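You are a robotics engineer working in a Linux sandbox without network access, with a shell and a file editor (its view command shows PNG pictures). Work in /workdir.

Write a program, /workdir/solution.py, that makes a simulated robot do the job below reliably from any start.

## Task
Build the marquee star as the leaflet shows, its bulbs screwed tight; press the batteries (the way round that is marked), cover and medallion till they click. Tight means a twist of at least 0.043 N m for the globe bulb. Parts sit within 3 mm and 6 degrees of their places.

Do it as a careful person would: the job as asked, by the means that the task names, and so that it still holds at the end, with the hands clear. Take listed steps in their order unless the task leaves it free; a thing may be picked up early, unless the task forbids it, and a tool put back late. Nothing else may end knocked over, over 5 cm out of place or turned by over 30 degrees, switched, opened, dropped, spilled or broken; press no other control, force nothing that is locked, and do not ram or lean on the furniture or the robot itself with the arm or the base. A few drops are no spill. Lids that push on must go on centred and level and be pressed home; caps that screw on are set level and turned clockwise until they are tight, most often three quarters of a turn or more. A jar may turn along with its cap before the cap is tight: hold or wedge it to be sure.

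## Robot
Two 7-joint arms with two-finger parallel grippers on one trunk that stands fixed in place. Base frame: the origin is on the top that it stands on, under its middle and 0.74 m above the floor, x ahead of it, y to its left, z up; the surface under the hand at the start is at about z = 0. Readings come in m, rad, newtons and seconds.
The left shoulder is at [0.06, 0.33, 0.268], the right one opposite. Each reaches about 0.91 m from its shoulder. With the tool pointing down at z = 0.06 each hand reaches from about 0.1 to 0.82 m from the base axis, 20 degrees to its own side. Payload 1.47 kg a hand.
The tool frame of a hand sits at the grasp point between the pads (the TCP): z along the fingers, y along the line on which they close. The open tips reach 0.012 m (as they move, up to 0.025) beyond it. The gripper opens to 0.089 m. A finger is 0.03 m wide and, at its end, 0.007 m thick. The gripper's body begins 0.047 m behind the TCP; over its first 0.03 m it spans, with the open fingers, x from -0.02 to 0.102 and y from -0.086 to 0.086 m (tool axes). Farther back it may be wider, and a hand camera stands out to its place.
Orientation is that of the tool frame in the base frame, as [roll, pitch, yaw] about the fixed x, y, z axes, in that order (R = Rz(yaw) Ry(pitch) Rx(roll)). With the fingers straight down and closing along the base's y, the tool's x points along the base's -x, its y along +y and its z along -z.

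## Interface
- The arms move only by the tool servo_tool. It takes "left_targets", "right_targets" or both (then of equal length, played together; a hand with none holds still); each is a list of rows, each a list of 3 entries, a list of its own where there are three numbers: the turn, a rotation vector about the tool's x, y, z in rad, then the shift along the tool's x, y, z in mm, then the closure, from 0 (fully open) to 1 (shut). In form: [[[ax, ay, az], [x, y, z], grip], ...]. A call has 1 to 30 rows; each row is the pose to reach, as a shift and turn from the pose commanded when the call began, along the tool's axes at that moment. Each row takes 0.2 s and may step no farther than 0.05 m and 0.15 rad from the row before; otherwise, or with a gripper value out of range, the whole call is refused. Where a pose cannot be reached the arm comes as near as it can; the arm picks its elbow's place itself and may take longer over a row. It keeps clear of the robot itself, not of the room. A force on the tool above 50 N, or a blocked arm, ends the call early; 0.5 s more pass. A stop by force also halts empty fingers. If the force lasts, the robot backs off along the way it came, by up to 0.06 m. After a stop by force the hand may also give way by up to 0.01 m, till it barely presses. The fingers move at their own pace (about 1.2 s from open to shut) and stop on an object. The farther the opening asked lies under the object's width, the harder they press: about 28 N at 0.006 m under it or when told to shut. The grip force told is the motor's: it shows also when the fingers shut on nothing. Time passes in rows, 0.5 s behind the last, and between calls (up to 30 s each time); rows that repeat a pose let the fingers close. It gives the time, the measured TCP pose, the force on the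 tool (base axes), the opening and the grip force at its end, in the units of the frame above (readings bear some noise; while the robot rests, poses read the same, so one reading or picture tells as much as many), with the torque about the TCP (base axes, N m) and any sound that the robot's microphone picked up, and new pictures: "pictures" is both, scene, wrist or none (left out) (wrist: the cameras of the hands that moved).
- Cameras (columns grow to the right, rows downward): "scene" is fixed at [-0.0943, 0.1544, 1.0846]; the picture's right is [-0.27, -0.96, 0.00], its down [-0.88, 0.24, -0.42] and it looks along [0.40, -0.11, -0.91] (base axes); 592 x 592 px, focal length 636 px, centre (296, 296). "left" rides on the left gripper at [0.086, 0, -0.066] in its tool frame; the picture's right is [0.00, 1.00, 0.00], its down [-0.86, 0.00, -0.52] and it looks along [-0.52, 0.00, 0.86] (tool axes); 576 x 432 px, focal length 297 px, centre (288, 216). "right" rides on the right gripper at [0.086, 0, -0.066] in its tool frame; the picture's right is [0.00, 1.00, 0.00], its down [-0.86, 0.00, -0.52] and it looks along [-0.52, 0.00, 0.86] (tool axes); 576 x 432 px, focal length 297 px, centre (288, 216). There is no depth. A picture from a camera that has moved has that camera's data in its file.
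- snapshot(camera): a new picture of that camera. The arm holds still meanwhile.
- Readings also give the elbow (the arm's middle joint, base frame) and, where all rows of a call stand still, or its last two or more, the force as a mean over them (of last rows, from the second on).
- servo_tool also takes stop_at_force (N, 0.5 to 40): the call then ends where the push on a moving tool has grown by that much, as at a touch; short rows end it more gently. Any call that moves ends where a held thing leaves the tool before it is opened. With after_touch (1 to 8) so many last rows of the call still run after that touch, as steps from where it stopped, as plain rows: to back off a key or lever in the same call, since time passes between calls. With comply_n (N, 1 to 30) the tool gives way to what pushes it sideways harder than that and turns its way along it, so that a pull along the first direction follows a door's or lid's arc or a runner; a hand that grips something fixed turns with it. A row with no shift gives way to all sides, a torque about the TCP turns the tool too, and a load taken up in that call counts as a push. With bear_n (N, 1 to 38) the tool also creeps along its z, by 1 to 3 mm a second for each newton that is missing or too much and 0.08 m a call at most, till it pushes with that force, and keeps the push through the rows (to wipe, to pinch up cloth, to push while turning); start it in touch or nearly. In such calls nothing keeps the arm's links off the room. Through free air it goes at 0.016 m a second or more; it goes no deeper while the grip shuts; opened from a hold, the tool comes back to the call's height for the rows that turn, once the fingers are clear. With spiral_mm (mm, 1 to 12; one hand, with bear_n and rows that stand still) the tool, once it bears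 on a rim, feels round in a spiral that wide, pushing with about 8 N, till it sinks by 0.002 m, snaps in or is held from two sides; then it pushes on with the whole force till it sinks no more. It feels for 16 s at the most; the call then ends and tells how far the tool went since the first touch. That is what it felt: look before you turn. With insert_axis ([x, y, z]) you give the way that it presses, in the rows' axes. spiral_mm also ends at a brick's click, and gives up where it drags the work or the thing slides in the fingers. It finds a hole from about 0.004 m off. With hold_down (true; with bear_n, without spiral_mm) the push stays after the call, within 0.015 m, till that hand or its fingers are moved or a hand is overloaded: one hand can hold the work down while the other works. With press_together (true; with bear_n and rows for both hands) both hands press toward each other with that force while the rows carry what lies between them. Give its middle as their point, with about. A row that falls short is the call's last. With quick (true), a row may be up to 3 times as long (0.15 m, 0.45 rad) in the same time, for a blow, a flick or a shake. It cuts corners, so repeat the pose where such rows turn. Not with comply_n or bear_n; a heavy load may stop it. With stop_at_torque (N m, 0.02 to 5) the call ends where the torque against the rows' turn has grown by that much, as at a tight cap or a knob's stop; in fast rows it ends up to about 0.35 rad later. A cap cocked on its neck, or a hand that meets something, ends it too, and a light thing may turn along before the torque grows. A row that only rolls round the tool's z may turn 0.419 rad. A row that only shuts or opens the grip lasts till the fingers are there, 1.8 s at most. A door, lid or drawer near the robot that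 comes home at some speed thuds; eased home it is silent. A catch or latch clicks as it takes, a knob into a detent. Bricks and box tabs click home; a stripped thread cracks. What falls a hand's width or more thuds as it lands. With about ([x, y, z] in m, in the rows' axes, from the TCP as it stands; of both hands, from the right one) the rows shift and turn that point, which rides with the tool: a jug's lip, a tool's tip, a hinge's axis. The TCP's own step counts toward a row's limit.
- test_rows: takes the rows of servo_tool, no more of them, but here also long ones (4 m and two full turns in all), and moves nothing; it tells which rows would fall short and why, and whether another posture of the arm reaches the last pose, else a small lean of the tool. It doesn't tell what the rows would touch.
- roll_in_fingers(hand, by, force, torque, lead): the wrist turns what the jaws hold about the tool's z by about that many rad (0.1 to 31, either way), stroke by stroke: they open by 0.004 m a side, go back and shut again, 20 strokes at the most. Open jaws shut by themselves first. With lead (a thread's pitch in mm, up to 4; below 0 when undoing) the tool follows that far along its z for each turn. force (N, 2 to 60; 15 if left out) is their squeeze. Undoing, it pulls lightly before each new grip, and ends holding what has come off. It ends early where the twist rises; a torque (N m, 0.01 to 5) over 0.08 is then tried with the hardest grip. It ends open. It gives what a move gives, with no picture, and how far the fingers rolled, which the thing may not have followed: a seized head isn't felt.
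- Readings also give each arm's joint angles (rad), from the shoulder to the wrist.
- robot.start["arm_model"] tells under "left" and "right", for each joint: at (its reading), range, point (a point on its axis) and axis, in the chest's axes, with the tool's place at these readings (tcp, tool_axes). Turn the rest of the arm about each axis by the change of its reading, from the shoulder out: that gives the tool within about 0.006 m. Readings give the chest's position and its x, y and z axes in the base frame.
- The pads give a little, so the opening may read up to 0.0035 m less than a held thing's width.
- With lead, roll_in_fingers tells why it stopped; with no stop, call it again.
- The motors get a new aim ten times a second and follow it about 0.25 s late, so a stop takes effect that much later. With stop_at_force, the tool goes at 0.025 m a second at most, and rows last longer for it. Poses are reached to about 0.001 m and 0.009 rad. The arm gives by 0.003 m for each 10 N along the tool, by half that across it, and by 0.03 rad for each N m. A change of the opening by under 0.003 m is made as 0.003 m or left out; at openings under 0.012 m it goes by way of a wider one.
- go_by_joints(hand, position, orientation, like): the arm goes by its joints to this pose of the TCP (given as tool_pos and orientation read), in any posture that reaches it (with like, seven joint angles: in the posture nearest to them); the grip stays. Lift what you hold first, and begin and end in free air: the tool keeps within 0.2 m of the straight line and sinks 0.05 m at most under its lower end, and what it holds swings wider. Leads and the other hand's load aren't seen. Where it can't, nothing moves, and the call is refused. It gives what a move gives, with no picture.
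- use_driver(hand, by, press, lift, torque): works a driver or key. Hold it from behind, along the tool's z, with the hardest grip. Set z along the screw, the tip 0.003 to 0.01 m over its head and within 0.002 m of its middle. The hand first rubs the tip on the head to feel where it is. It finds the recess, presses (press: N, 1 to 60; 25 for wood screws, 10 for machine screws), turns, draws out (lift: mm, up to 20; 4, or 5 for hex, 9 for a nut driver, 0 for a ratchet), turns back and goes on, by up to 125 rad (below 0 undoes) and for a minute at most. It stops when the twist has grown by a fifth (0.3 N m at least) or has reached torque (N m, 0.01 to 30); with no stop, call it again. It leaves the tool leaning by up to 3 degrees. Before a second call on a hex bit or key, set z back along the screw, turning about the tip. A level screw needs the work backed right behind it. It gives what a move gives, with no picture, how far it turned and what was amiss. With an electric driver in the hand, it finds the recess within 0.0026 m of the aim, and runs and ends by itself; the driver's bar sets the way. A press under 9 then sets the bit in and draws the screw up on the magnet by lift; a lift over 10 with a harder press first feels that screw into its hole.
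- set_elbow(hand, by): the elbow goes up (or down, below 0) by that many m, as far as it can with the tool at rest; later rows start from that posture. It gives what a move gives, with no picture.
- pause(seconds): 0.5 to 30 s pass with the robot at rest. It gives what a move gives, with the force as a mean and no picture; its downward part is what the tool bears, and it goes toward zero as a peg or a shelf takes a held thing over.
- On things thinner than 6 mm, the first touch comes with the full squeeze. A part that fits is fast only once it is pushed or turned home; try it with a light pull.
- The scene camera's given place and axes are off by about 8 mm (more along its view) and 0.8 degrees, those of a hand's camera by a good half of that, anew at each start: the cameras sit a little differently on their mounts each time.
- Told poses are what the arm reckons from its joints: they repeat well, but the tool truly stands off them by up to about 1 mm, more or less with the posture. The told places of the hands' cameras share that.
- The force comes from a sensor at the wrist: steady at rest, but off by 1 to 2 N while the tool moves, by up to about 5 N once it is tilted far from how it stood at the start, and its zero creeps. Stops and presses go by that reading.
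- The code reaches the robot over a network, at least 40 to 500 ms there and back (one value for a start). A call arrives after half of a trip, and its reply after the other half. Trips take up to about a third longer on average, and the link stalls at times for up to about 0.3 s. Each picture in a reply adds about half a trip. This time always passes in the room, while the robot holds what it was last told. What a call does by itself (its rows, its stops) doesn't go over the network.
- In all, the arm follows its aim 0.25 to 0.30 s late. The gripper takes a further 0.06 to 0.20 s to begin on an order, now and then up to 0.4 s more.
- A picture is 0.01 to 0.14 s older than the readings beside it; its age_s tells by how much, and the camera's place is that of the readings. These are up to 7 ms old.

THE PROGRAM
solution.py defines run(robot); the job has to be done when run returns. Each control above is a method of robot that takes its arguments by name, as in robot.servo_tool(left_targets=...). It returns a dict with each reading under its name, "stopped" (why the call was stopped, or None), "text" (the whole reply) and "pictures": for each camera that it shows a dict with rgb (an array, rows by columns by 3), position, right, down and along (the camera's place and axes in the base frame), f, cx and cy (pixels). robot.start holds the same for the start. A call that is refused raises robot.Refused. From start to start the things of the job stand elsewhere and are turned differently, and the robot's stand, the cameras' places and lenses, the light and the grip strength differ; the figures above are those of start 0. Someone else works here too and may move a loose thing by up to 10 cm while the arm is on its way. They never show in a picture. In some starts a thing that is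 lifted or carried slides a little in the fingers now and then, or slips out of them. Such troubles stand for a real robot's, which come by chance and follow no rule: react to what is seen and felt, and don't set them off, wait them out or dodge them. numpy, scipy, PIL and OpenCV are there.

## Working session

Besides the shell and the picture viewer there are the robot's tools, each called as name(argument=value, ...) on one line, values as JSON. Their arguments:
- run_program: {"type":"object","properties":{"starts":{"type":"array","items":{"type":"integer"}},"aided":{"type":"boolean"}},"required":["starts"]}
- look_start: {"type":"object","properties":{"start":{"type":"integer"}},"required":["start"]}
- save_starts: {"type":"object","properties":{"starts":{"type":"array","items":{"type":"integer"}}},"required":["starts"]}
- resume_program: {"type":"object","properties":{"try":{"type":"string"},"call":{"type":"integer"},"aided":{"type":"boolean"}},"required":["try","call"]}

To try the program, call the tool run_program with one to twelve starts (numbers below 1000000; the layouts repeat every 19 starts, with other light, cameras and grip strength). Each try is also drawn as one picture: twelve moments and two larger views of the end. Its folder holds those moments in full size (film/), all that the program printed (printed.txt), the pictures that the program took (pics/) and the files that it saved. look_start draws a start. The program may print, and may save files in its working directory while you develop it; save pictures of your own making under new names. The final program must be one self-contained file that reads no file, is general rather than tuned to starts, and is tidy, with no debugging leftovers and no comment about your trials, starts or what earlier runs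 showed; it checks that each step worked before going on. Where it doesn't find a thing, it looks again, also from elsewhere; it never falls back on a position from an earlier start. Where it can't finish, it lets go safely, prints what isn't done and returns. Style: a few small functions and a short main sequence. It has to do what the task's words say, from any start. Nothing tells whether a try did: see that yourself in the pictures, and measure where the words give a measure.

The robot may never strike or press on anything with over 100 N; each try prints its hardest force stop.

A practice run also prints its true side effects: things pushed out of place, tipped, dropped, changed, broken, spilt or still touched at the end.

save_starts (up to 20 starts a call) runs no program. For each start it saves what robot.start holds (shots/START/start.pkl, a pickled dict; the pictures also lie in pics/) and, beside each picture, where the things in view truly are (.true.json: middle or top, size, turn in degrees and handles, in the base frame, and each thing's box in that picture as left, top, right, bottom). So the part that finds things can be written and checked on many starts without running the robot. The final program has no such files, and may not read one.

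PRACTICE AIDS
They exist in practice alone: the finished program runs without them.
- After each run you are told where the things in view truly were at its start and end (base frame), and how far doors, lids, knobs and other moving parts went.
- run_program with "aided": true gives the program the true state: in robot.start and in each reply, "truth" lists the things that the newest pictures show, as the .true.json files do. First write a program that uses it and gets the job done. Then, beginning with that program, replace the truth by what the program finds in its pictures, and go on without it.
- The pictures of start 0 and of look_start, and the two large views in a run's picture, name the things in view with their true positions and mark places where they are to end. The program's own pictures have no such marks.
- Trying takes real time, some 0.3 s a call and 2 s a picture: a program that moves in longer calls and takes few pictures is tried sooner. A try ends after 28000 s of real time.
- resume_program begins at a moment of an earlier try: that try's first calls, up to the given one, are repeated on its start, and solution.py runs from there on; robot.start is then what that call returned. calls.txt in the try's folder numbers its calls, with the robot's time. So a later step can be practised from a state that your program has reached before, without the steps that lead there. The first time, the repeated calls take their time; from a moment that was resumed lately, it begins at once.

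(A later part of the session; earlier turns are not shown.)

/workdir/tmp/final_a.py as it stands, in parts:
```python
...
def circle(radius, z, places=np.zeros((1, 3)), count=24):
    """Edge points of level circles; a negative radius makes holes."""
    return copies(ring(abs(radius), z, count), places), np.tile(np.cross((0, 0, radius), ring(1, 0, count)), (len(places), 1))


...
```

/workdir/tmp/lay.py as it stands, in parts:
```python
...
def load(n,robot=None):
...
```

run_program(starts=[66,67,69,70,71,73,74,75,79,80,84,91], aided=false)

```text
start 66: the program ran to its end; ended at 1407 s after 785 calls; force stops 0; side effects: none; picture: runs/022_start66/film.png
truly, at the start (base frame, m): star shell middle [0.34, 0.068, 0.021], turned -86.0 degrees; star face middle [0.333, 0.393, 0.01], turned -84.0 degrees; battery middle [0.23, -0.173, 0.011], turned -98.0 degrees; battery middle [0.276, -0.18, 0.011], turned 82.0 degrees; battery cover middle [0.515, -0.226, 0.008], turned -106.0 degrees; globe bulb middle [0.352, -0.139, 0.036], turned -90.0 degrees; globe bulb middle [0.303, -0.275, 0.022], turned -162.0 degrees; globe bulb middle [0.032, -0.137, 0.016], turned 168.0 degrees; globe bulb middle [0.103, 0.007, 0.016], turned 113.0 degrees; globe bulb middle [0.452, -0.109, 0.016], turned 70.0 degrees; medallion middle [0.456, -0.356, 0.013], turned -37.0 degrees; leaflet middle [0.63, 0.055, 0.133], turned -89.0 degrees; bulb holder middle [0.382, -0.205, 0.01], turned -90.0 degrees; battery rest middle [0.253, -0.177, 0.004], turned -98.0 degrees
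truly, at the end (base frame, m): star shell middle [0.343, 0.073, 0.021], turned -89.0 degrees; star face middle [0.321, 0.08, 0.038], turned 55.0 degrees; globe bulb middle [0.272, 0.03, 0.051], turned 0.0 degrees; globe bulb middle [0.352, 0.142, 0.051], turned 171.0 degrees; globe bulb middle [0.353, 0.005, 0.051], turned 111.0 degrees; globe bulb middle [0.272, 0.115, 0.051], turned -172.0 degrees; globe bulb middle [0.402, 0.074, 0.051], turned -147.0 degrees; medallion middle [0.331, 0.073, 0.044], turned -37.0 degrees; leaflet middle [0.63, 0.055, 0.133], turned -89.0 degrees; battery rest middle [0.254, -0.177, 0.004], turned -98.0 degrees; bulb holder middle [0.382, -0.205, 0.01], turned -90.0 degrees
Not done: nothing

start 67: the program ran to its end; ended at 1212 s after 784 calls; force stops 0; side effects: none; picture: runs/022_start67/film.png
truly, at the start (base frame, m): star shell middle [0.314, 0.177, 0.021], turned -90.0 degrees; star face middle [0.388, 0.489, 0.01], turned 97.0 degrees; battery middle [0.218, -0.045, 0.011], turned -92.0 degrees; battery middle [0.264, -0.047, 0.011], turned 88.0 degrees; battery cover middle [0.247, -0.24, 0.008], turned 117.0 degrees; globe bulb middle [0.305, -0.022, 0.023], turned 95.0 degrees; globe bulb middle [0.091, -0.098, 0.016], turned -108.0 degrees; globe bulb middle [0.11, 0.046, 0.016], turned -167.0 degrees; globe bulb middle [0.502, -0.17, 0.016], turned -63.0 degrees; globe bulb middle [0.373, -0.219, 0.016], turned -171.0 degrees; medallion middle [0.236, -0.127, 0.013], turned -173.0 degrees; leaflet middle [0.634, 0.233, 0.133], turned -88.0 degrees; bulb holder middle [0.382, -0.105, 0.01], turned -90.0 degrees; battery rest middle [0.241, -0.046, 0.004], turned -92.0 degrees
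truly, at the end (base frame, m): star shell middle [0.313, 0.181, 0.021], turned -94.0 degrees; star face middle [0.29, 0.176, 0.038], turned 122.0 degrees; globe bulb middle [0.317, 0.112, 0.051], turned -18.0 degrees; globe bulb middle [0.372, 0.177, 0.051], turned -154.0 degrees; globe bulb middle [0.239, 0.144, 0.051], turned 166.0 degrees; globe bulb middle [0.245, 0.229, 0.051], turned 136.0 degrees; globe bulb middle [0.327, 0.249, 0.051], turned -14.0 degrees; medallion middle [0.3, 0.182, 0.044], turned 23.0 degrees; battery rest middle [0.236, -0.047, 0.004], turned -91.0 degrees; bulb holder middle [0.382, -0.105, 0.01], turned -90.0 degrees; leaflet middle [0.634, 0.233, 0.133], turned -88.0 degrees
Not done: nothing

start 69: the program ran to its end; ended at 1427 s after 810 calls; force stops 0; side effects: none; picture: runs/022_start69/film.png
truly, at the start (base frame, m): star shell middle [0.345, 0.151, 0.021], turned -88.0 degrees; star face middle [0.298, 0.502, 0.01], turned 84.0 degrees; battery middle [0.098, 0.036, 0.011], turned -74.0 degrees; battery middle [0.142, 0.048, 0.011], turned 106.0 degrees; battery cover middle [0.457, -0.294, 0.008], turned -81.0 degrees; globe bulb middle [0.115, 0.204, 0.016], turned -157.0 degrees; globe bulb middle [0.225, -0.328, 0.016], turned 147.0 degrees; globe bulb middle [0.225, -0.224, 0.016], turned -20.0 degrees; globe bulb middle [0.234, -0.16, 0.016], turned -110.0 degrees; globe bulb middle [0.132, -0.137, 0.016], turned -95.0 degrees; medallion middle [0.101, -0.204, 0.013], turned 5.0 degrees; leaflet middle [0.598, 0.142, 0.133], turned -92.0 degrees; bulb holder middle [0.382, -0.105, 0.01], turned -90.0 degrees
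truly, at the end (base frame, m): star shell middle [0.349, 0.146, 0.021], turned -94.0 degrees; star face middle [0.327, 0.153, 0.038], turned 50.0 degrees; globe bulb middle [0.363, 0.213, 0.051], turned -73.0 degrees; globe bulb middle [0.281, 0.192, 0.051], turned 65.0 degrees; globe bulb middle [0.408, 0.142, 0.051], turned -73.0 degrees; globe bulb middle [0.276, 0.108, 0.051], turned -73.0 degrees; globe bulb middle [0.354, 0.077, 0.051], turned 146.0 degrees; medallion middle [0.336, 0.146, 0.044], turned -90.0 degrees; leaflet middle [0.598, 0.142, 0.133], turned -92.0 degrees; battery rest middle [0.12, 0.042, 0.004], turned -74.0 degrees; bulb holder middle [0.382, -0.105, 0.01], turned -90.0 degrees
Not done: nothing

start 70: the program ran to its end; ended at 1721 s after 1017 calls; force stops 0; side effects: none; picture: runs/022_start70/film.png
truly, at the start (base frame, m): star shell middle [0.288, 0.239, 0.021], turned -87.0 degrees; star face middle [0.118, 0.561, 0.01], turned -124.0 degrees; battery middle [0.169, 0.041, 0.011], turned -111.0 degrees; battery middle [0.212, 0.024, 0.011], turned 69.0 degrees; battery cover middle [0.512, -0.098, 0.008], turned 62.0 degrees; globe bulb middle [0.267, -0.183, 0.016], turned 63.0 degrees; globe bulb middle [0.082, 0.204, 0.016], turned 22.0 degrees; globe bulb middle [0.464, -0.234, 0.016], turned -126.0 degrees; globe bulb middle [0.2, -0.243, 0.016], turned 58.0 degrees; globe bulb middle [-0.018, -0.116, 0.016], turned -130.0 degrees; medallion middle [0.16, -0.064, 0.013], turned -124.0 degrees; bulb holder middle [0.332, -0.055, 0.01], turned -90.0 degrees; leaflet middle [0.565, 0.247, 0.133], turned -79.0 degrees; battery rest middle [0.19, 0.033, 0.004], turned -111.0 degrees
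truly, at the end (base frame, m): star shell middle [0.289, 0.24, 0.021], turned -96.0 degrees; star face middle [0.267, 0.236, 0.038], turned 120.0 degrees; globe bulb middle [0.348, 0.234, 0.051], turned 100.0 degrees; globe bulb middle [0.306, 0.307, 0.051], turned -27.0 degrees; globe bulb middle [0.214, 0.206, 0.051], turned 124.0 degrees; globe bulb middle [0.291, 0.171, 0.051], turned 101.0 degrees; globe bulb middle [0.223, 0.29, 0.051], turned 41.0 degrees; medallion middle [0.277, 0.242, 0.044], turned -94.0 degrees; battery rest middle [0.19, 0.033, 0.004], turned -111.0 degrees; leaflet middle [0.565, 0.247, 0.133], turned -79.0 degrees; bulb holder middle [0.332, -0.055, 0.01], turned -90.0 degrees
Not done: nothing

start 71: the program ran to its end; ended at 1331 s after 837 calls; force stops 0; side effects: none; picture: runs/022_start71/film.png
truly, at the start (base frame, m): star shell middle [0.357, 0.206, 0.021], turned -88.0 degrees; star face middle [0.393, 0.531, 0.01], turned 5.0 degrees; battery middle [0.231, -0.005, 0.011], turned -100.0 degrees; battery middle [0.276, -0.013, 0.011], turned 80.0 degrees; battery cover middle [0.06, 0.11, 0.008], turned 173.0 degrees; globe bulb middle [0.529, -0.147, 0.016], turned -28.0 degrees; globe bulb middle [0.055, -0.089, 0.016], turned -11.0 degrees; globe bulb middle [0.166, 0.136, 0.016], turned 173.0 degrees; globe bulb middle [0.444, 0.002, 0.022], turned -22.0 degrees; globe bulb middle [0.327, -0.26, 0.016], turned 134.0 degrees; bulb holder middle [0.375, -0.086, 0.01], turned -88.0 degrees; leaflet middle [0.643, 0.161, 0.133], turned -86.0 degrees; battery rest middle [0.253, -0.009, 0.004], turned -100.0 degrees
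truly, at the end (base frame, m): star shell middle [0.356, 0.206, 0.021], turned -92.0 degrees; star face middle [0.348, 0.195, 0.038], turned -164.0 degrees; globe bulb middle [0.363, 0.137, 0.051], turned -129.0 degrees; globe bulb middle [0.415, 0.204, 0.051], turned -12.0 degrees; globe bulb middle [0.284, 0.166, 0.051], turned 82.0 degrees; globe bulb middle [0.368, 0.274, 0.051], turned 21.0 degrees; globe bulb middle [0.287, 0.251, 0.051], turned -88.0 degrees; medallion middle [0.344, 0.207, 0.044], turned 95.0 degrees; battery rest middle [0.252, -0.009, 0.004], turned -100.0 degrees; leaflet middle [0.643, 0.161, 0.133], turned -86.0 degrees; bulb holder middle [0.375, -0.086, 0.01], turned -88.0 degrees
Not done: nothing

start 73: the program ran to its end; ended at 1275 s after 777 calls; force stops 1, the hardest at 50 N; side effects: none; picture: runs/022_start73/film.png
truly, at the start (base frame, m): star shell middle [0.319, 0.248, 0.021], turned 175.0 degrees; star face middle [0.216, 0.591, 0.01], turned -142.0 degrees; battery middle [0.218, -0.034, 0.011], turned -101.0 degrees; battery middle [0.263, -0.043, 0.011], turned 79.0 degrees; battery cover middle [0.11, 0.035, 0.008], turned -12.0 degrees; globe bulb middle [0.459, 0.02, 0.022], turned -32.0 degrees; globe bulb middle [0.135, -0.222, 0.016], turned 179.0 degrees; globe bulb middle [0.424, -0.215, 0.016], turned 18.0 degrees; globe bulb middle [0.131, -0.097, 0.016], turned -113.0 degrees; globe bulb middle [0.625, 0.005, 0.016], turned -4.0 degrees; medallion middle [0.296, -0.174, 0.013], turned 148.0 degrees; leaflet middle [0.616, 0.332, 0.133], turned -99.0 degrees; bulb holder middle [0.368, -0.027, 0.01], turned -96.0 degrees; battery rest middle [0.241, -0.038, 0.004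], turned -101.0 degrees
truly, at the end (base frame, m): star shell middle [0.318, 0.252, 0.021], turned 169.0 degrees; star face middle [0.316, 0.275, 0.038], turned 25.0 degrees; globe bulb middle [0.373, 0.313, 0.051], turned -157.0 degrees; globe bulb middle [0.307, 0.194, 0.051], turned -72.0 degrees; globe bulb middle [0.383, 0.229, 0.051], turned -152.0 degrees; globe bulb middle [0.29, 0.33, 0.051], turned 38.0 degrees; globe bulb middle [0.249, 0.256, 0.051], turned 73.0 degrees; medallion middle [0.321, 0.264, 0.044], turned -95.0 degrees; leaflet middle [0.616, 0.332, 0.133], turned -99.0 degrees; bulb holder middle [0.368, -0.028, 0.01], turned -96.0 degrees; battery rest middle [0.241, -0.038, 0.004], turned -101.0 degrees
Not done: nothing

start 74: the program ran to its end; ended at 2519 s after 1698 calls; force stops 0; side effects: cd leaflet was pushed out of place; picture: runs/022_start74/film.png
truly, at the start (base frame, m): star shell middle [0.373, 0.17, 0.021], turned -90.0 degrees; star face middle [0.357, 0.475, 0.01], turned 1.0 degrees; battery middle [0.209, -0.018, 0.011], turned -106.0 degrees; battery middle [0.254, -0.031, 0.011], turned 74.0 degrees; battery cover middle [0.262, -0.145, 0.008], turned -14.0 degrees; globe bulb middle [0.194, 0.128, 0.016], turned -113.0 degrees; globe bulb middle [0.097, -0.056, 0.016], turned 149.0 degrees; globe bulb middle [0.358, -0.242, 0.016], turned -6.0 degrees; globe bulb middle [0.081, -0.179, 0.016], turned -135.0 degrees; globe bulb middle [0.545, -0.08, 0.016], turned 14.0 degrees; medallion middle [0.348, -0.336, 0.013], turned 118.0 degrees; leaflet middle [0.623, 0.173, 0.133], turned -91.0 degrees; bulb holder middle [0.382, -0.105, 0.01], turned -90.0 degrees; battery rest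 middle [0.232, -0.025, 0.004], turned -106.0 degrees
truly, at the end (base frame, m): star shell middle [0.377, 0.171, 0.021], turned -95.0 degrees; star face middle [0.356, 0.18, 0.038], turned 49.0 degrees; globe bulb middle [0.127, 0.066, 0.016], turned 113.0 degrees; globe bulb middle [0.436, 0.165, 0.051], turned 103.0 degrees; globe bulb middle [0.31, 0.219, 0.051], turned 164.0 degrees; medallion middle [0.348, -0.336, 0.013], turned 118.0 degrees; battery rest middle [0.231, -0.025, 0.004], turned -106.0 degrees; bulb holder middle [0.382, -0.105, 0.01], turned -90.0 degrees
Setback: can't get a look at the cover
Setback: no hand can take the bulb to its place
Setback: no hand can take the bulb to its place
Setback: no hand can take the bulb to its place
Setback: no hand can take the bulb to its place
Setback: no hand can take the bulb to its place
Setback: no hand can take the bulb to its place
Setback: no hand can take the bulb to its place
Setback: no hand can take the bulb to its place
Not done: bulb, medallion

start 75: the program ran to its end; ended at 1322 s after 855 calls; force stops 0; side effects: none; picture: runs/022_start75/film.png
truly, at the start (base frame, m): star shell middle [0.371, 0.125, 0.021], turned -91.0 degrees; star face middle [0.328, 0.472, 0.01], turned -69.0 degrees; battery middle [0.145, -0.098, 0.011], turned -94.0 degrees; battery middle [0.191, -0.101, 0.011], turned 86.0 degrees; battery cover middle [0.198, -0.337, 0.008], turned -20.0 degrees; globe bulb middle [0.472, -0.242, 0.016], turned -126.0 degrees; globe bulb middle [0.168, 0.118, 0.016], turned -106.0 degrees; globe bulb middle [0.25, -0.214, 0.016], turned 52.0 degrees; globe bulb middle [0.476, -0.047, 0.016], turned 53.0 degrees; globe bulb middle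 [0.075, -0.147, 0.016], turned 10.0 degrees; medallion middle [0.376, -0.296, 0.013], turned 104.0 degrees; bulb holder middle [0.382, -0.155, 0.01], turned -90.0 degrees; leaflet middle [0.631, 0.088, 0.133], turned -87.0 degrees; battery rest middle [0.168, -0.1, 0.004], turned -94.0 degrees
truly, at the end (base frame, m): star shell middle [0.375, 0.125, 0.021], turned -95.0 degrees; star face middle [0.353, 0.134, 0.038], turned 49.0 degrees; globe bulb middle [0.378, 0.055, 0.051], turned -165.0 degrees; globe bulb middle [0.433, 0.119, 0.051], turned 165.0 degrees; globe bulb middle [0.3, 0.089, 0.051], turned 46.0 degrees; globe bulb middle [0.308, 0.173, 0.051], turned 71.0 degrees; globe bulb middle [0.39, 0.192, 0.051], turned 153.0 degrees; medallion middle [0.362, 0.126, 0.044], turned -79.0 degrees; leaflet middle [0.631, 0.088, 0.133], turned -87.0 degrees; bulb holder middle [0.382, -0.157, 0.01], turned -90.0 degrees; battery rest middle [0.168, -0.1, 0.004], turned -94.0 degrees
Setback: the left arm can't get there
Not done: nothing

start 79: the program ran to its end; ended at 1287 s after 799 calls; force stops 0; side effects: none; picture: runs/022_start79/film.png
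truly, at the start (base frame, m): star shell middle [0.521, 0.087, 0.021], turned -77.0 degrees; star face middle [0.826, -0.015, 0.01], turned 0.0 degrees; battery middle [0.271, 0.076, 0.011], turned 177.0 degrees; battery middle [0.268, 0.03, 0.011], turned -3.0 degrees; battery cover middle [0.148, 0.173, 0.008], turned -80.0 degrees; globe bulb middle [0.031, 0.118, 0.016], turned -120.0 degrees; globe bulb middle [0.324, 0.187, 0.016], turned -87.0 degrees; globe bulb middle [0.192, 0.001, 0.022], turned 94.0 degrees; globe bulb middle [0.441, -0.111, 0.016], turned 178.0 degrees; globe bulb middle [0.279, -0.214, 0.016], turned -74.0 degrees; medallion middle [0.188, -0.239, 0.013], turned 67.0 degrees; leaflet middle [0.581, -0.303, 0.133], turned -176.0 degrees; battery rest middle [0.27, 0.053, 0.004], turned 177.0 degrees; bulb holder middle [0.182, -0.074, 0.01], turned 176.0 degrees
truly, at the end (base frame, m): star shell middle [0.52, 0.08, 0.021], turned -83.0 degrees; star face middle [0.496, 0.084, 0.038], turned 61.0 degrees; globe bulb middle [0.538, 0.013, 0.051], turned 114.0 degrees; globe bulb middle [0.444, 0.113, 0.051], turned -163.0 degrees; globe bulb middle [0.579, 0.087, 0.051], turned -138.0 degrees; globe bulb middle [0.521, 0.149, 0.051], turned -137.0 degrees; globe bulb middle [0.455, 0.029, 0.051], turned 61.0 degrees; medallion middle [0.507, 0.078, 0.044], turned -160.0 degrees; battery rest middle [0.27, 0.052, 0.004], turned 177.0 degrees; leaflet middle [0.581, -0.303, 0.133], turned -176.0 degrees; bulb holder middle [0.181, -0.074, 0.01], turned 176.0 degrees
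Not done: nothing

start 80: the program ran to its end; ended at 1485 s after 876 calls; force stops 0; side effects: none; picture: runs/022_start80/film.png
truly, at the start (base frame, m): star shell middle [0.197, 0.135, 0.021], turned 177.0 degrees; star face middle [0.314, 0.448, 0.01], turned -72.0 degrees; battery middle [0.146, -0.045, 0.011], turned -100.0 degrees; battery middle [0.191, -0.053, 0.011], turned 80.0 degrees; battery cover middle [0.144, -0.162, 0.008], turned -57.0 degrees; globe bulb middle [0.375, 0.048, 0.016], turned 115.0 degrees; globe bulb middle [0.495, -0.269, 0.016], turned -87.0 degrees; globe bulb middle [0.245, -0.076, 0.016], turned 140.0 degrees; globe bulb middle [0.406, -0.338, 0.016], turned 146.0 degrees; medallion middle [0.019, -0.184, 0.013], turned 90.0 degrees; leaflet middle [0.589, 0.049, 0.133], turned -94.0 degrees; bulb holder middle [0.332, -0.155, 0.01], turned -90.0 degrees
truly, at the end (base frame, m): star shell middle [0.192, 0.131, 0.021], turned 172.0 degrees; star face middle [0.202, 0.153, 0.038], turned -44.0 degrees; globe bulb middle [0.259, 0.113, 0.051], turned -47.0 degrees; globe bulb middle [0.123, 0.132, 0.051], turned 52.0 degrees; globe bulb middle [0.16, 0.208, 0.051], turned -98.0 degrees; globe bulb middle [0.244, 0.196, 0.051], turned 24.0 degrees; globe bulb middle [0.184, 0.073, 0.051], turned 118.0 degrees; medallion middle [0.193, 0.144, 0.044], turned -9.0 degrees; battery rest middle [0.168, -0.049, 0.004], turned -100.0 degrees; bulb holder middle [0.331, -0.155, 0.01], turned -90.0 degrees; leaflet middle [0.589, 0.049, 0.133], turned -94.0 degrees
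Not done: nothing

start 84: the program ran to its end; ended at 1259 s after 792 calls; force stops 0; side effects: none; picture: runs/022_start84/film.png
truly, at the start (base frame, m): star shell middle [0.353, 0.176, 0.021], turned -89.0 degrees; star face middle [0.314, 0.512, 0.01], turned -4.0 degrees; battery middle [0.169, -0.04, 0.011], turned -125.0 degrees; battery middle [0.207, -0.066, 0.011], turned 55.0 degrees; battery cover middle [0.124, -0.181, 0.008], turned -92.0 degrees; globe bulb middle [0.17, -0.274, 0.016], turned 173.0 degrees; globe bulb middle [0.563, -0.082, 0.016], turned 118.0 degrees; globe bulb middle [0.445, 0.003, 0.017], turned 77.0 degrees; globe bulb middle [0.45, -0.136, 0.016], turned -92.0 degrees; globe bulb middle [0.315, -0.301, 0.016], turned -45.0 degrees; medallion middle [0.107, 0.16, 0.013], turned -151.0 degrees; bulb holder middle [0.369, -0.103, 0.01], turned -93.0 degrees; leaflet middle [0.641, 0.181, 0.133], turned -85.0 degrees; battery rest middle [0.188, -0.053, 0.004], turned -125.0 degrees
truly, at the end (base frame, m): star shell middle [0.356, 0.173, 0.021], turned -93.0 degrees; star face middle [0.345, 0.162, 0.038], turned -165.0 degrees; globe bulb middle [0.286, 0.218, 0.051], turned 113.0 degrees; globe bulb middle [0.362, 0.104, 0.051], turned -174.0 degrees; globe bulb middle [0.368, 0.241, 0.051], turned 75.0 degrees; globe bulb middle [0.415, 0.17, 0.051], turned -100.0 degrees; globe bulb middle [0.283, 0.134, 0.051], turned -102.0 degrees; medallion middle [0.342, 0.173, 0.044], turned 62.0 degrees; leaflet middle [0.641, 0.181, 0.133], turned -85.0 degrees; battery rest middle [0.188, -0.053, 0.004], turned -125.0 degrees; bulb holder middle [0.369, -0.104, 0.01], turned -94.0 degrees
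Not done: nothing

start 91: the program ran to its end; ended at 1547 s after 927 calls; force stops 0; side effects: none; picture: runs/022_start91/film.png
truly, at the start (base frame, m): star shell middle [0.295, 0.22, 0.021], turned -90.0 degrees; star face middle [0.269, 0.524, 0.01], turned -151.0 degrees; battery middle [0.163, 0.033, 0.011], turned -107.0 degrees; battery middle [0.207, 0.02, 0.011], turned 73.0 degrees; battery cover middle [0.092, 0.199, 0.008], turned 30.0 degrees; globe bulb middle [0.273, -0.274, 0.016], turned -86.0 degrees; globe bulb middle [0.252, -0.091, 0.022], turned 175.0 degrees; globe bulb middle [0.243, 0.051, 0.017], turned 169.0 degrees; globe bulb middle [0.414, 0.005, 0.016], turned -124.0 degrees; globe bulb middle [0.418, -0.122, 0.022], turned -4.0 degrees; medallion middle [0.169, -0.227, 0.013], turned -92.0 degrees; bulb holder middle [0.326, -0.05, 0.01], turned -80.0 degrees; leaflet middle [0.576, 0.305, 0.133], turned -83.0 degrees; battery rest middle [0.185, 0.026, 0.004], turned -107.0 degrees
truly, at the end (base frame, m): star shell middle [0.289, 0.221, 0.021], turned -94.0 degrees; star face middle [0.267, 0.23, 0.038], turned 50.0 degrees; globe bulb middle [0.215, 0.184, 0.051], turned 45.0 degrees; globe bulb middle [0.221, 0.269, 0.051], turned -80.0 degrees; globe bulb middle [0.303, 0.289, 0.051], turned -69.0 degrees; globe bulb middle [0.348, 0.217, 0.051], turned 24.0 degrees; globe bulb middle [0.293, 0.152, 0.051], turned 41.0 degrees; medallion middle [0.276, 0.222, 0.044], turned 173.0 degrees; battery rest middle [0.183, 0.027, 0.004], turned -107.0 degrees; leaflet middle [0.576, 0.305, 0.133], turned -83.0 degrees; bulb holder middle [0.326, -0.05, 0.01], turned -80.0 degrees
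Setback: the left arm can't get there
Not done: nothing
```

View /workdir/runs/022_start74/film.png

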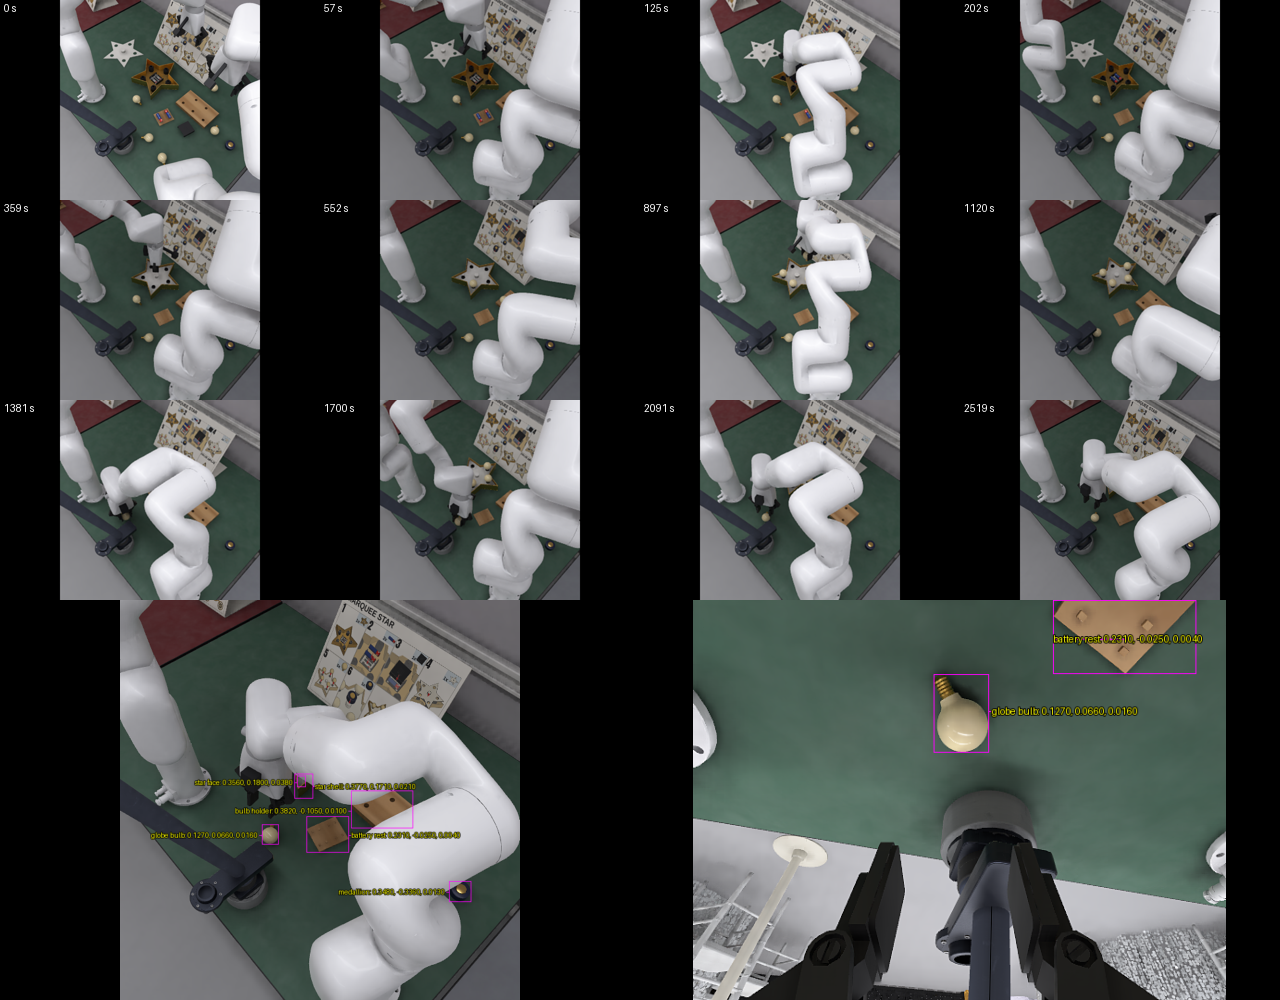

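```bash
cd /workdir; ls runs/022_start74 runs/022_start74/film; ls runs/022_start74/pics | wc -l; ls runs/022_start74/pics | head -70 | tr '\n' ' '; sed -n 1,6p runs/022_start74/calls.txt | cut -c1-300; cat runs/022_start74/pics/$(ls runs/022_start74/pics | grep json | sed -n 8p)
```

```text
runs/022_start74:
calls.txt
film
film.png
pics
printed.txt
solution.py

runs/022_start74/film:
00_0s.png
01_57s.png
02_125s.png
03_202s.png
04_359s.png
05_552s.png
06_897s.png
07_1120s.png
08_1381s.png
09_1700s.png
10_2091s.png
11_2519s.png
554
000_left.json 000_left.png 000_right.json 000_right.png 000_scene.json 000_scene.png 007_left.json 007_left.png 010_left.json 010_left.png 013_left.json 013_left.png 017_left.json 017_left.png 021_right.json 021_right.png 025_right.json 025_right.png 028_right.json 028_right.png 032_right.json 032_right.png 036_right.json 036_right.png 039_right.json 039_right.png 043_right.json 043_right.png 046_right.json 046_right.png 054_left.json 054_left.png 057_left.json 057_left.png 061_left.json 061_left.png 064_left.json 064_left.png 073_right.json 073_right.png 079_right.json 079_right.png 086_right.json 086_right.png 089_right.json 089_right.png 099_right.json 099_right.png 1005_right.json 1005_right.png 1010_right.json 1010_right.png 1023_right.json 1023_right.png 1029_right.json 1029_right.png 1031_right.json 1031_right.png 1036_right.json 1036_right.png 1052_left.json 1052_left.png 1055_left.json 1055_left.png 1058_left.json 1058_left.png 1061_left.json 1061_left.png 1064_left.json 1064_left.png 1 1.4 s servo_tool
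2 2.2 s servo_tool
3 4.5 s go_by_joints
4 6.6 s go_by_joints
5 6.6 s test_rows
6 6.7 s snapshot
{"position": [0.5405, -0.1497, 0.5012], "right": [0.9996, -0.0289, -0.0008], "down": [-0.0286, -0.991, 0.1312], "along": [-0.0046, -0.1311, -0.9914], "f": 297.0, "cx": 288.0, "cy": 216.0, "age_s": 0.064}
```

```bash
cd /workdir && python - <<'E'
import cv2,numpy as np,glob,json,os
F=sorted(glob.glob('runs/022_start74/film/*.png'))
ims=[cv2.resize(cv2.imread(F[k]),(430,430),interpolation=3) for k in (0,3,6,7,8,9)]
cv2.imwrite('tmp/m.png',np.vstack([np.hstack(ims[:3]),np.hstack(ims[3:])]))
C={int(l.split()[0]):l.split()[1:] for l in open('runs/022_start74/calls.txt') if l[0].isdigit()}
P=sorted((int(os.path.basename(f).split('_')[0]),f) for f in glob.glob('runs/022_start74/pics/*.json'))
for n,f in P:
    t=float(C.get(n-1,[0])[0])
    if 1050<t<1420 or 150<t<240:
        d=json.load(open(f)); print(n,'%.0f'%t,f[-10:-5].strip('_')[0],np.round(d['position'],2).tolist(),np.round(d['along'],1).tolist(),end=' | ')
E
```

```text
113 160 l [0.27, 0.05, 0.17] [-0.1, -0.5, -0.9] | 119 164 l [0.28, 0.05, 0.1] [-0.1, -0.5, -0.9] | 126 177 l [0.38, 0.08, 0.17] [0.0, 0.5, -0.9] | 129 179 l [0.38, 0.08, 0.12] [-0.0, 0.5, -0.9] | 138 187 l [0.38, 0.08, 0.17] [0.0, 0.5, -0.9] | 149 202 l [0.62, 0.67, 0.11] [-0.0, 0.7, -0.7] | 153 212 l [0.62, 0.65, 0.19] [-0.0, 0.7, -0.7] | 156 213 l [0.61, 0.8, 0.3] [-0.2, -0.1, -1.0] | 159 215 l [0.47, 0.88, 0.25] [0.6, -0.4, -0.7] | 163 220 l [0.65, 0.78, 0.16] [-0.2, 0.1, -1.0] | 166 222 l [0.63, 0.79, 0.24] [-0.2, 0.1, -1.0] | 169 230 l [0.61, 0.8, 0.3] [-0.0, -0.2, -1.0] | 173 232 l [0.47, 0.72, 0.25] [0.7, 0.3, -0.7] | 178 237 l [0.54, 0.15, 0.5] [-0.0, 0.1, -1.0] | 182 239 l [0.47, 0.16, 0.5] [-0.1, 0.6, -0.8] | 733 1086 l [0.11, -0.06, 0.21] [-0.1,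 0.1, -1.0] | 738 1093 l [0.14, -0.06, 0.2] [-0.4, 0.4, -0.8] | 758 1116 l [0.14, -0.05, 0.21] [-0.4, 0.3, -0.9] | 764 1120 l [0.16, -0.1, 0.13] [-0.5, 0.6, -0.7] | 770 1127 l [0.11, -0.06, 0.21] [-0.2, 0.4, -0.9] | 776 1137 l [0.2, -0.04, 0.13] [-0.7, 0.2, -0.7] | 781 1159 l [0.11, -0.07, 0.21] [-0.2, 0.4, -0.9] | 786 1168 l [0.2, -0.04, 0.13] [-0.7, 0.2, -0.7] | 790 1171 l [0.54, 0.15, 0.5] [-0.0, 0.1, -1.0] | 793 1176 l [0.47, 0.16, 0.5] [-0.1, 0.6, -0.8] | 796 1179 l [0.42, 0.28, 0.5] [-0.4, 0.4, -0.8] | 799 1188 l [0.18, 0.15, 0.5] [0.1, -0.4, -0.9] | 802 1192 l [0.3, 0.08, 0.5] [0.0, -0.0, -1.0] | 805 1203 l [0.43, 0.1, 0.5] [0.3, -0.0, -1.0] | 808 1210 l [0.34, 0.26, 0.5] [0.1, 0.4, -0.9] | 812 1215 r [0.54, -0.15, 0.5] [-0.0, -0.1, -1.0] | 816 1218 r [0.47, -0.16, 0.5] [-0.1, -0.6, -0.8] | 819 1222 r [0.42, -0.28, 0.5] [-0.4, -0.4, -0.8] | 822 1227 r [0.18, -0.15, 0.5] [0.1, 0.4, -0.9] | 825 1233 r [0.3, -0.08, 0.5] [0.0, 0.0, -1.0] | 828 1242 r [0.43, -0.1, 0.5] [0.3, 0.0, -1.0] | 831 1244 r [0.34, -0.26, 0.5] [0.1, -0.4, -0.9] | 836 1251 l [0.11, -0.07, 0.21] [-0.2, 0.4, -0.9] | 839 1253 l [0.12, -0.04, 0.21] [-0.3, 0.3, -0.9] | 844 1265 l [0.1, -0.02, 0.14] [-0.3, 0.3, -0.9] | 864 1294 r [0.11, 0.17, 0.18] [-0.1, -0.5, -0.9] | 869 1298 r [0.11, 0.18, 0.1] [-0.1, -0.5, -0.9] | 883 1312 r [0.19, 0.15, 0.15] [-0.6, -0.4, -0.7] | 888 1322 r [0.18, 0.14, 0.08] [-0.6, -0.4, -0.7] | 904 1351 l [0.54, 0.15, 0.5] [-0.0, 0.1, -1.0] | 907 1357 l [0.47, 0.16, 0.5] [-0.1, 0.6, -0.8] | 910 1367 l [0.42, 0.28, 0.5] [-0.4, 0.4, -0.8] | 913 1368 l [0.18, 0.15, 0.5] [0.1, -0.4, -0.9] | 916 1370 l [0.3, 0.08, 0.5] [0.0, -0.0, -1.0] | 919 1374 l [0.43, 0.1, 0.5] [0.3, -0.0, -1.0] | 922 1378 l [0.34, 0.26, 0.5] [0.1, 0.4, -0.9] | 926 1385 r [0.54, -0.15, 0.5] [-0.0, -0.1, -1.0] |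 929 1395 r [0.47, -0.16, 0.5] [-0.1, -0.6, -0.8] | 932 1396 r [0.42, -0.28, 0.5] [-0.4, -0.4, -0.8] | 936 1400 r [0.18, -0.15, 0.5] [0.1, 0.4, -0.9] | 939 1404 r [0.3, -0.08, 0.5] [0.0, 0.0, -1.0] | 942 1408 r [0.43, -0.1, 0.5] [0.3, -0.0, -1.0] | 945 1413 r [0.34, -0.26, 0.5] [0.1, -0.4, -0.9] | 
```

View /workdir/tmp/m.png

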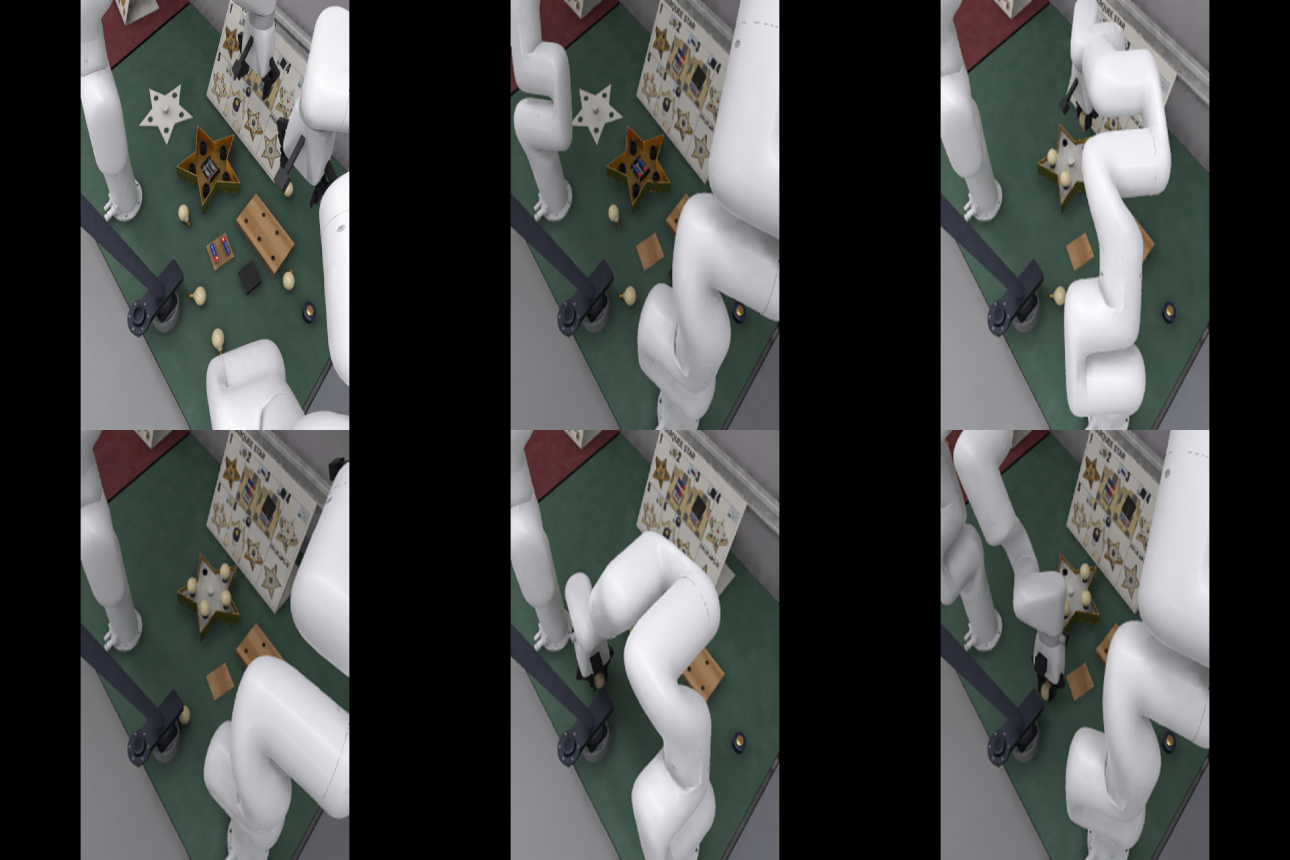

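save_starts(starts=[74])

```text
shots/74: start.pkl, pics/000_scene.true.json, pics/000_right.true.json, pics/000_left.true.json
```

```bash
cd /workdir && cat tmp/lay.py; python - <<'E'
import cv2,numpy as np,glob,json,os
F=sorted(glob.glob('runs/022_start74/film/*.png'))
ims=[cv2.imread(F[k]) for k in (3,4,5,6,7)]; print(ims[0].shape)
h,w=ims[0].shape[:2]
ims=[cv2.resize(im[:h*6//10,w*35//100:w*85//100],None,fx=1.0,fy=1.0) for im in ims]
cv2.imwrite('tmp/m.png',np.hstack(ims))
C={int(l.split()[0]):l.split()[1:] for l in open('runs/022_start74/calls.txt') if l[0].isdigit()}
P=sorted((int(os.path.basename(f).split('_')[0]),f) for f in glob.glob('runs/022_start74/pics/*.json'))
for n,f in P:
    t=float(C.get(n-1,[0])[0])
    if 290<t<1060:
        d=json.load(open(f)); print(n,'%.0f'%t,f[-10:-5].strip('_')[0],*np.round(d['position'],2).tolist(),end=' | ')
E
```

```text
exec(open('/workdir/dev/lib.py').read())
KINDS={k.name:k for k in (LEAFLET,SHELL,FACE,HOLDER,REST,BATTERY,COVER,MEDALLION,BULB)}
def load(n,robot=None):
    d=pickle.load(open('/workdir/lay/%d.pkl'%n,'rb'))
    class R: start=d['start']
    if robot: R=robot(d['start'])
    w=World(R); w.table,w.bounds,w.covered=d['table'],d['bounds'],d['covered']
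    w.bounds=np.vstack([w.bounds,[-1,0,0,0.36]])
    w.things=[Thing(KINDS[k],p) for k,p in d['things']]; w.shell=w.things[1]
    for a in w.arms: a.doubt=0.001
    return w
def plan_view(w,centre,half=0.16,size=480,hands=()):
    im=np.full((size,size,3),255,np.uint8); sc=size/2/half
    px=lambda p:(int(size/2-(p[1]-centre[1])*sc),int(size/2-(p[0]-centre[0])*sc))
    for b in np.vstack([POST[POST[:,2]<.2],*(a.pedestal for a in w.arms)]): cv2.circle(im,px(b),max(1,int(b[3]*sc)),(200,200,200),1)
    for t in w.things:
        for b in t.solid():
            if b[2]<0.12: cv2.circle(im,px(b),max(1,int(b[3]*sc)),(0,0,255) if t.kind is BULB else (120,60,0),1)
    for T,op in hands:
        for box in corners(hand_boxes(op)):
            cv2.polylines(im,[cv2.convexHull(np.array([px(p) for p in apply(T,box)]))],True,(0,160,0),1)
    return im
(400, 640, 3)
198 291 l 0.34 0.26 0.5 | 202 294 r 0.54 -0.15 0.5 | 205 296 r 0.47 -0.16 0.5 | 208 298 r 0.42 -0.28 0.5 | 212 304 r 0.18 -0.15 0.5 | 215 309 r 0.3 -0.08 0.5 | 218 313 r 0.43 -0.1 0.5 | 221 317 r 0.34 -0.26 0.5 | 228 323 l 0.24 -0.23 0.14 | 232 332 l 0.35 -0.16 0.16 | 237 335 l 0.35 -0.16 0.09 | 244 346 l 0.36 0.08 0.17 | 247 347 l 0.36 0.08 0.12 | 256 363 l 0.36 0.08 0.18 | 264 371 l 0.34 0.38 0.17 | 270 383 l 0.34 0.38 0.1 | 276 388 l 0.42 0.11 0.19 | 279 393 l 0.42 0.11 0.14 | 292 411 r 0.2 0.14 0.21 | 297 417 r 0.19 0.12 0.14 | 304 432 r 0.3 0.07 0.14 | 307 439 r 0.3 0.07 0.09 | 316 459 r 0.35 -0.12 0.2 | 321 466 r 0.35 -0.12 0.13 | 327 480 r 0.26 0.2 0.22 | 330 483 r 0.26 0.21 0.17 | 399 565 l 0.54 -0.09 0.21 | 405 575 l 0.55 -0.07 0.14 | 411 587 l 0.25 -0.1 0.14 | 414 592 l 0.25 -0.1 0.09 | 427 620 r 0.35 -0.12 0.2 | 432 630 r 0.35 -0.13 0.13 | 438 640 r 0.42 0.03 0.22 | 441 643 r 0.42 0.02 0.17 | 512 737 l 0.09 -0.17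 0.21 | 517 744 l 0.08 -0.17 0.14 | 524 760 l 0.47 -0.04 0.16 | 527 765 l 0.46 -0.04 0.11 | 538 786 r 0.35 -0.12 0.2 | 543 795 r 0.35 -0.12 0.13 | 550 802 r 0.31 0.3 0.22 | 553 805 r 0.31 0.3 0.17 | 619 897 l 0.37 -0.24 0.2 | 624 901 l 0.39 -0.23 0.13 | 633 924 l 0.46 0.02 0.12 | 634 925 l 0.46 0.02 0.12 | 637 929 l 0.46 -0.06 0.22 | 640 936 l 0.25 -0.1 0.12 | 643 941 l 0.25 -0.1 0.07 | 657 966 r 0.35 -0.13 0.2 | 662 970 r 0.36 -0.12 0.13 | 669 976 r 0.35 0.18 0.22 | 672 979 r 0.35 0.17 0.17 | 
```

View /workdir/tmp/m.png

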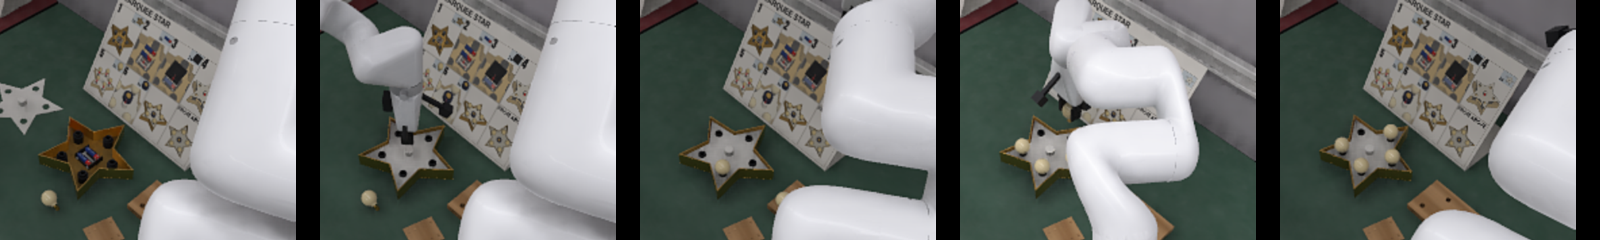

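```bash
cd /workdir && python - <<'E'
import cv2,numpy as np,glob,json,os
F=sorted(glob.glob('runs/022_start74/film/*.png'))
ims=[cv2.imread(F[k]) for k in (0,1,2,3,7,8,9,10,11,11)]
h,w=ims[0].shape[:2]
ims=[im[:h*6//10,w*40//100:w*80//100].copy() for im in ims]
for im in ims:
    for p in ((53,90),(156,170)): cv2.circle(im,p,3,(0,0,255),1)
cv2.imwrite('tmp/m.png',np.vstack([np.hstack(ims[:5]),np.hstack(ims[5:])]))
E
sed -n '135,152p;725,735p' runs/022_start74/calls.txt | tr '\n' ';'
```

```text
135 187.0 s go_by_joints;136 187.0 s test_rows;137 187.1 s snapshot;138 192.0 s go_by_joints;139 192.1 s test_rows;140 192.1 s snapshot;141 194.3 s go_by_joints;142 194.3 s test_rows;143 194.3 s snapshot;144 199.2 s go_by_joints;145 199.2 s test_rows;146 199.3 s snapshot;147 202.4 s go_by_joints;148 202.4 s test_rows;149 202.5 s snapshot;150 204.2 s servo_tool;151 206.1 s servo_tool;152 211.7 s go_by_joints;725 1072.2 s go_by_joints;726 1076.6 s go_by_joints;727 1077.5 s go_by_joints;728 1077.5 s test_rows;729 1077.6 s snapshot;730 1080.5 s go_by_joints;731 1085.0 s go_by_joints;732 1085.9 s go_by_joints;733 1085.9 s test_rows;734 1086.0 s snapshot;735 1090.0 s servo_tool;
```

View /workdir/tmp/m.png

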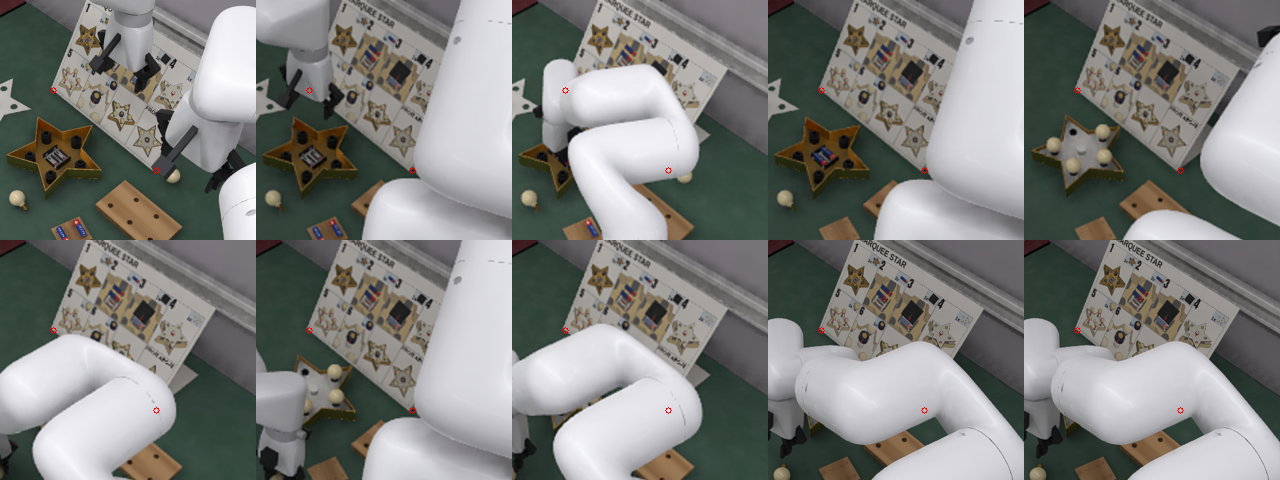

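```bash
cd /workdir && python - <<'E'
import cv2,numpy as np,glob
ims=[]
for n in (10,13,149,153,156,159,163,173,182):
    im=cv2.imread(glob.glob('runs/022_start74/pics/%03d_*.png'%n)[0]); im=cv2.resize(im,None,fx=.72,fy=.72,interpolation=3); cv2.putText(im,str(n),(4,16),0,.5,(0,255,255),1); ims.append(im)
cv2.imwrite('tmp/m.png',np.vstack([np.hstack(ims[k:k+3]) for k in (0,3,6)]))
E
```

```text
(no output)
```

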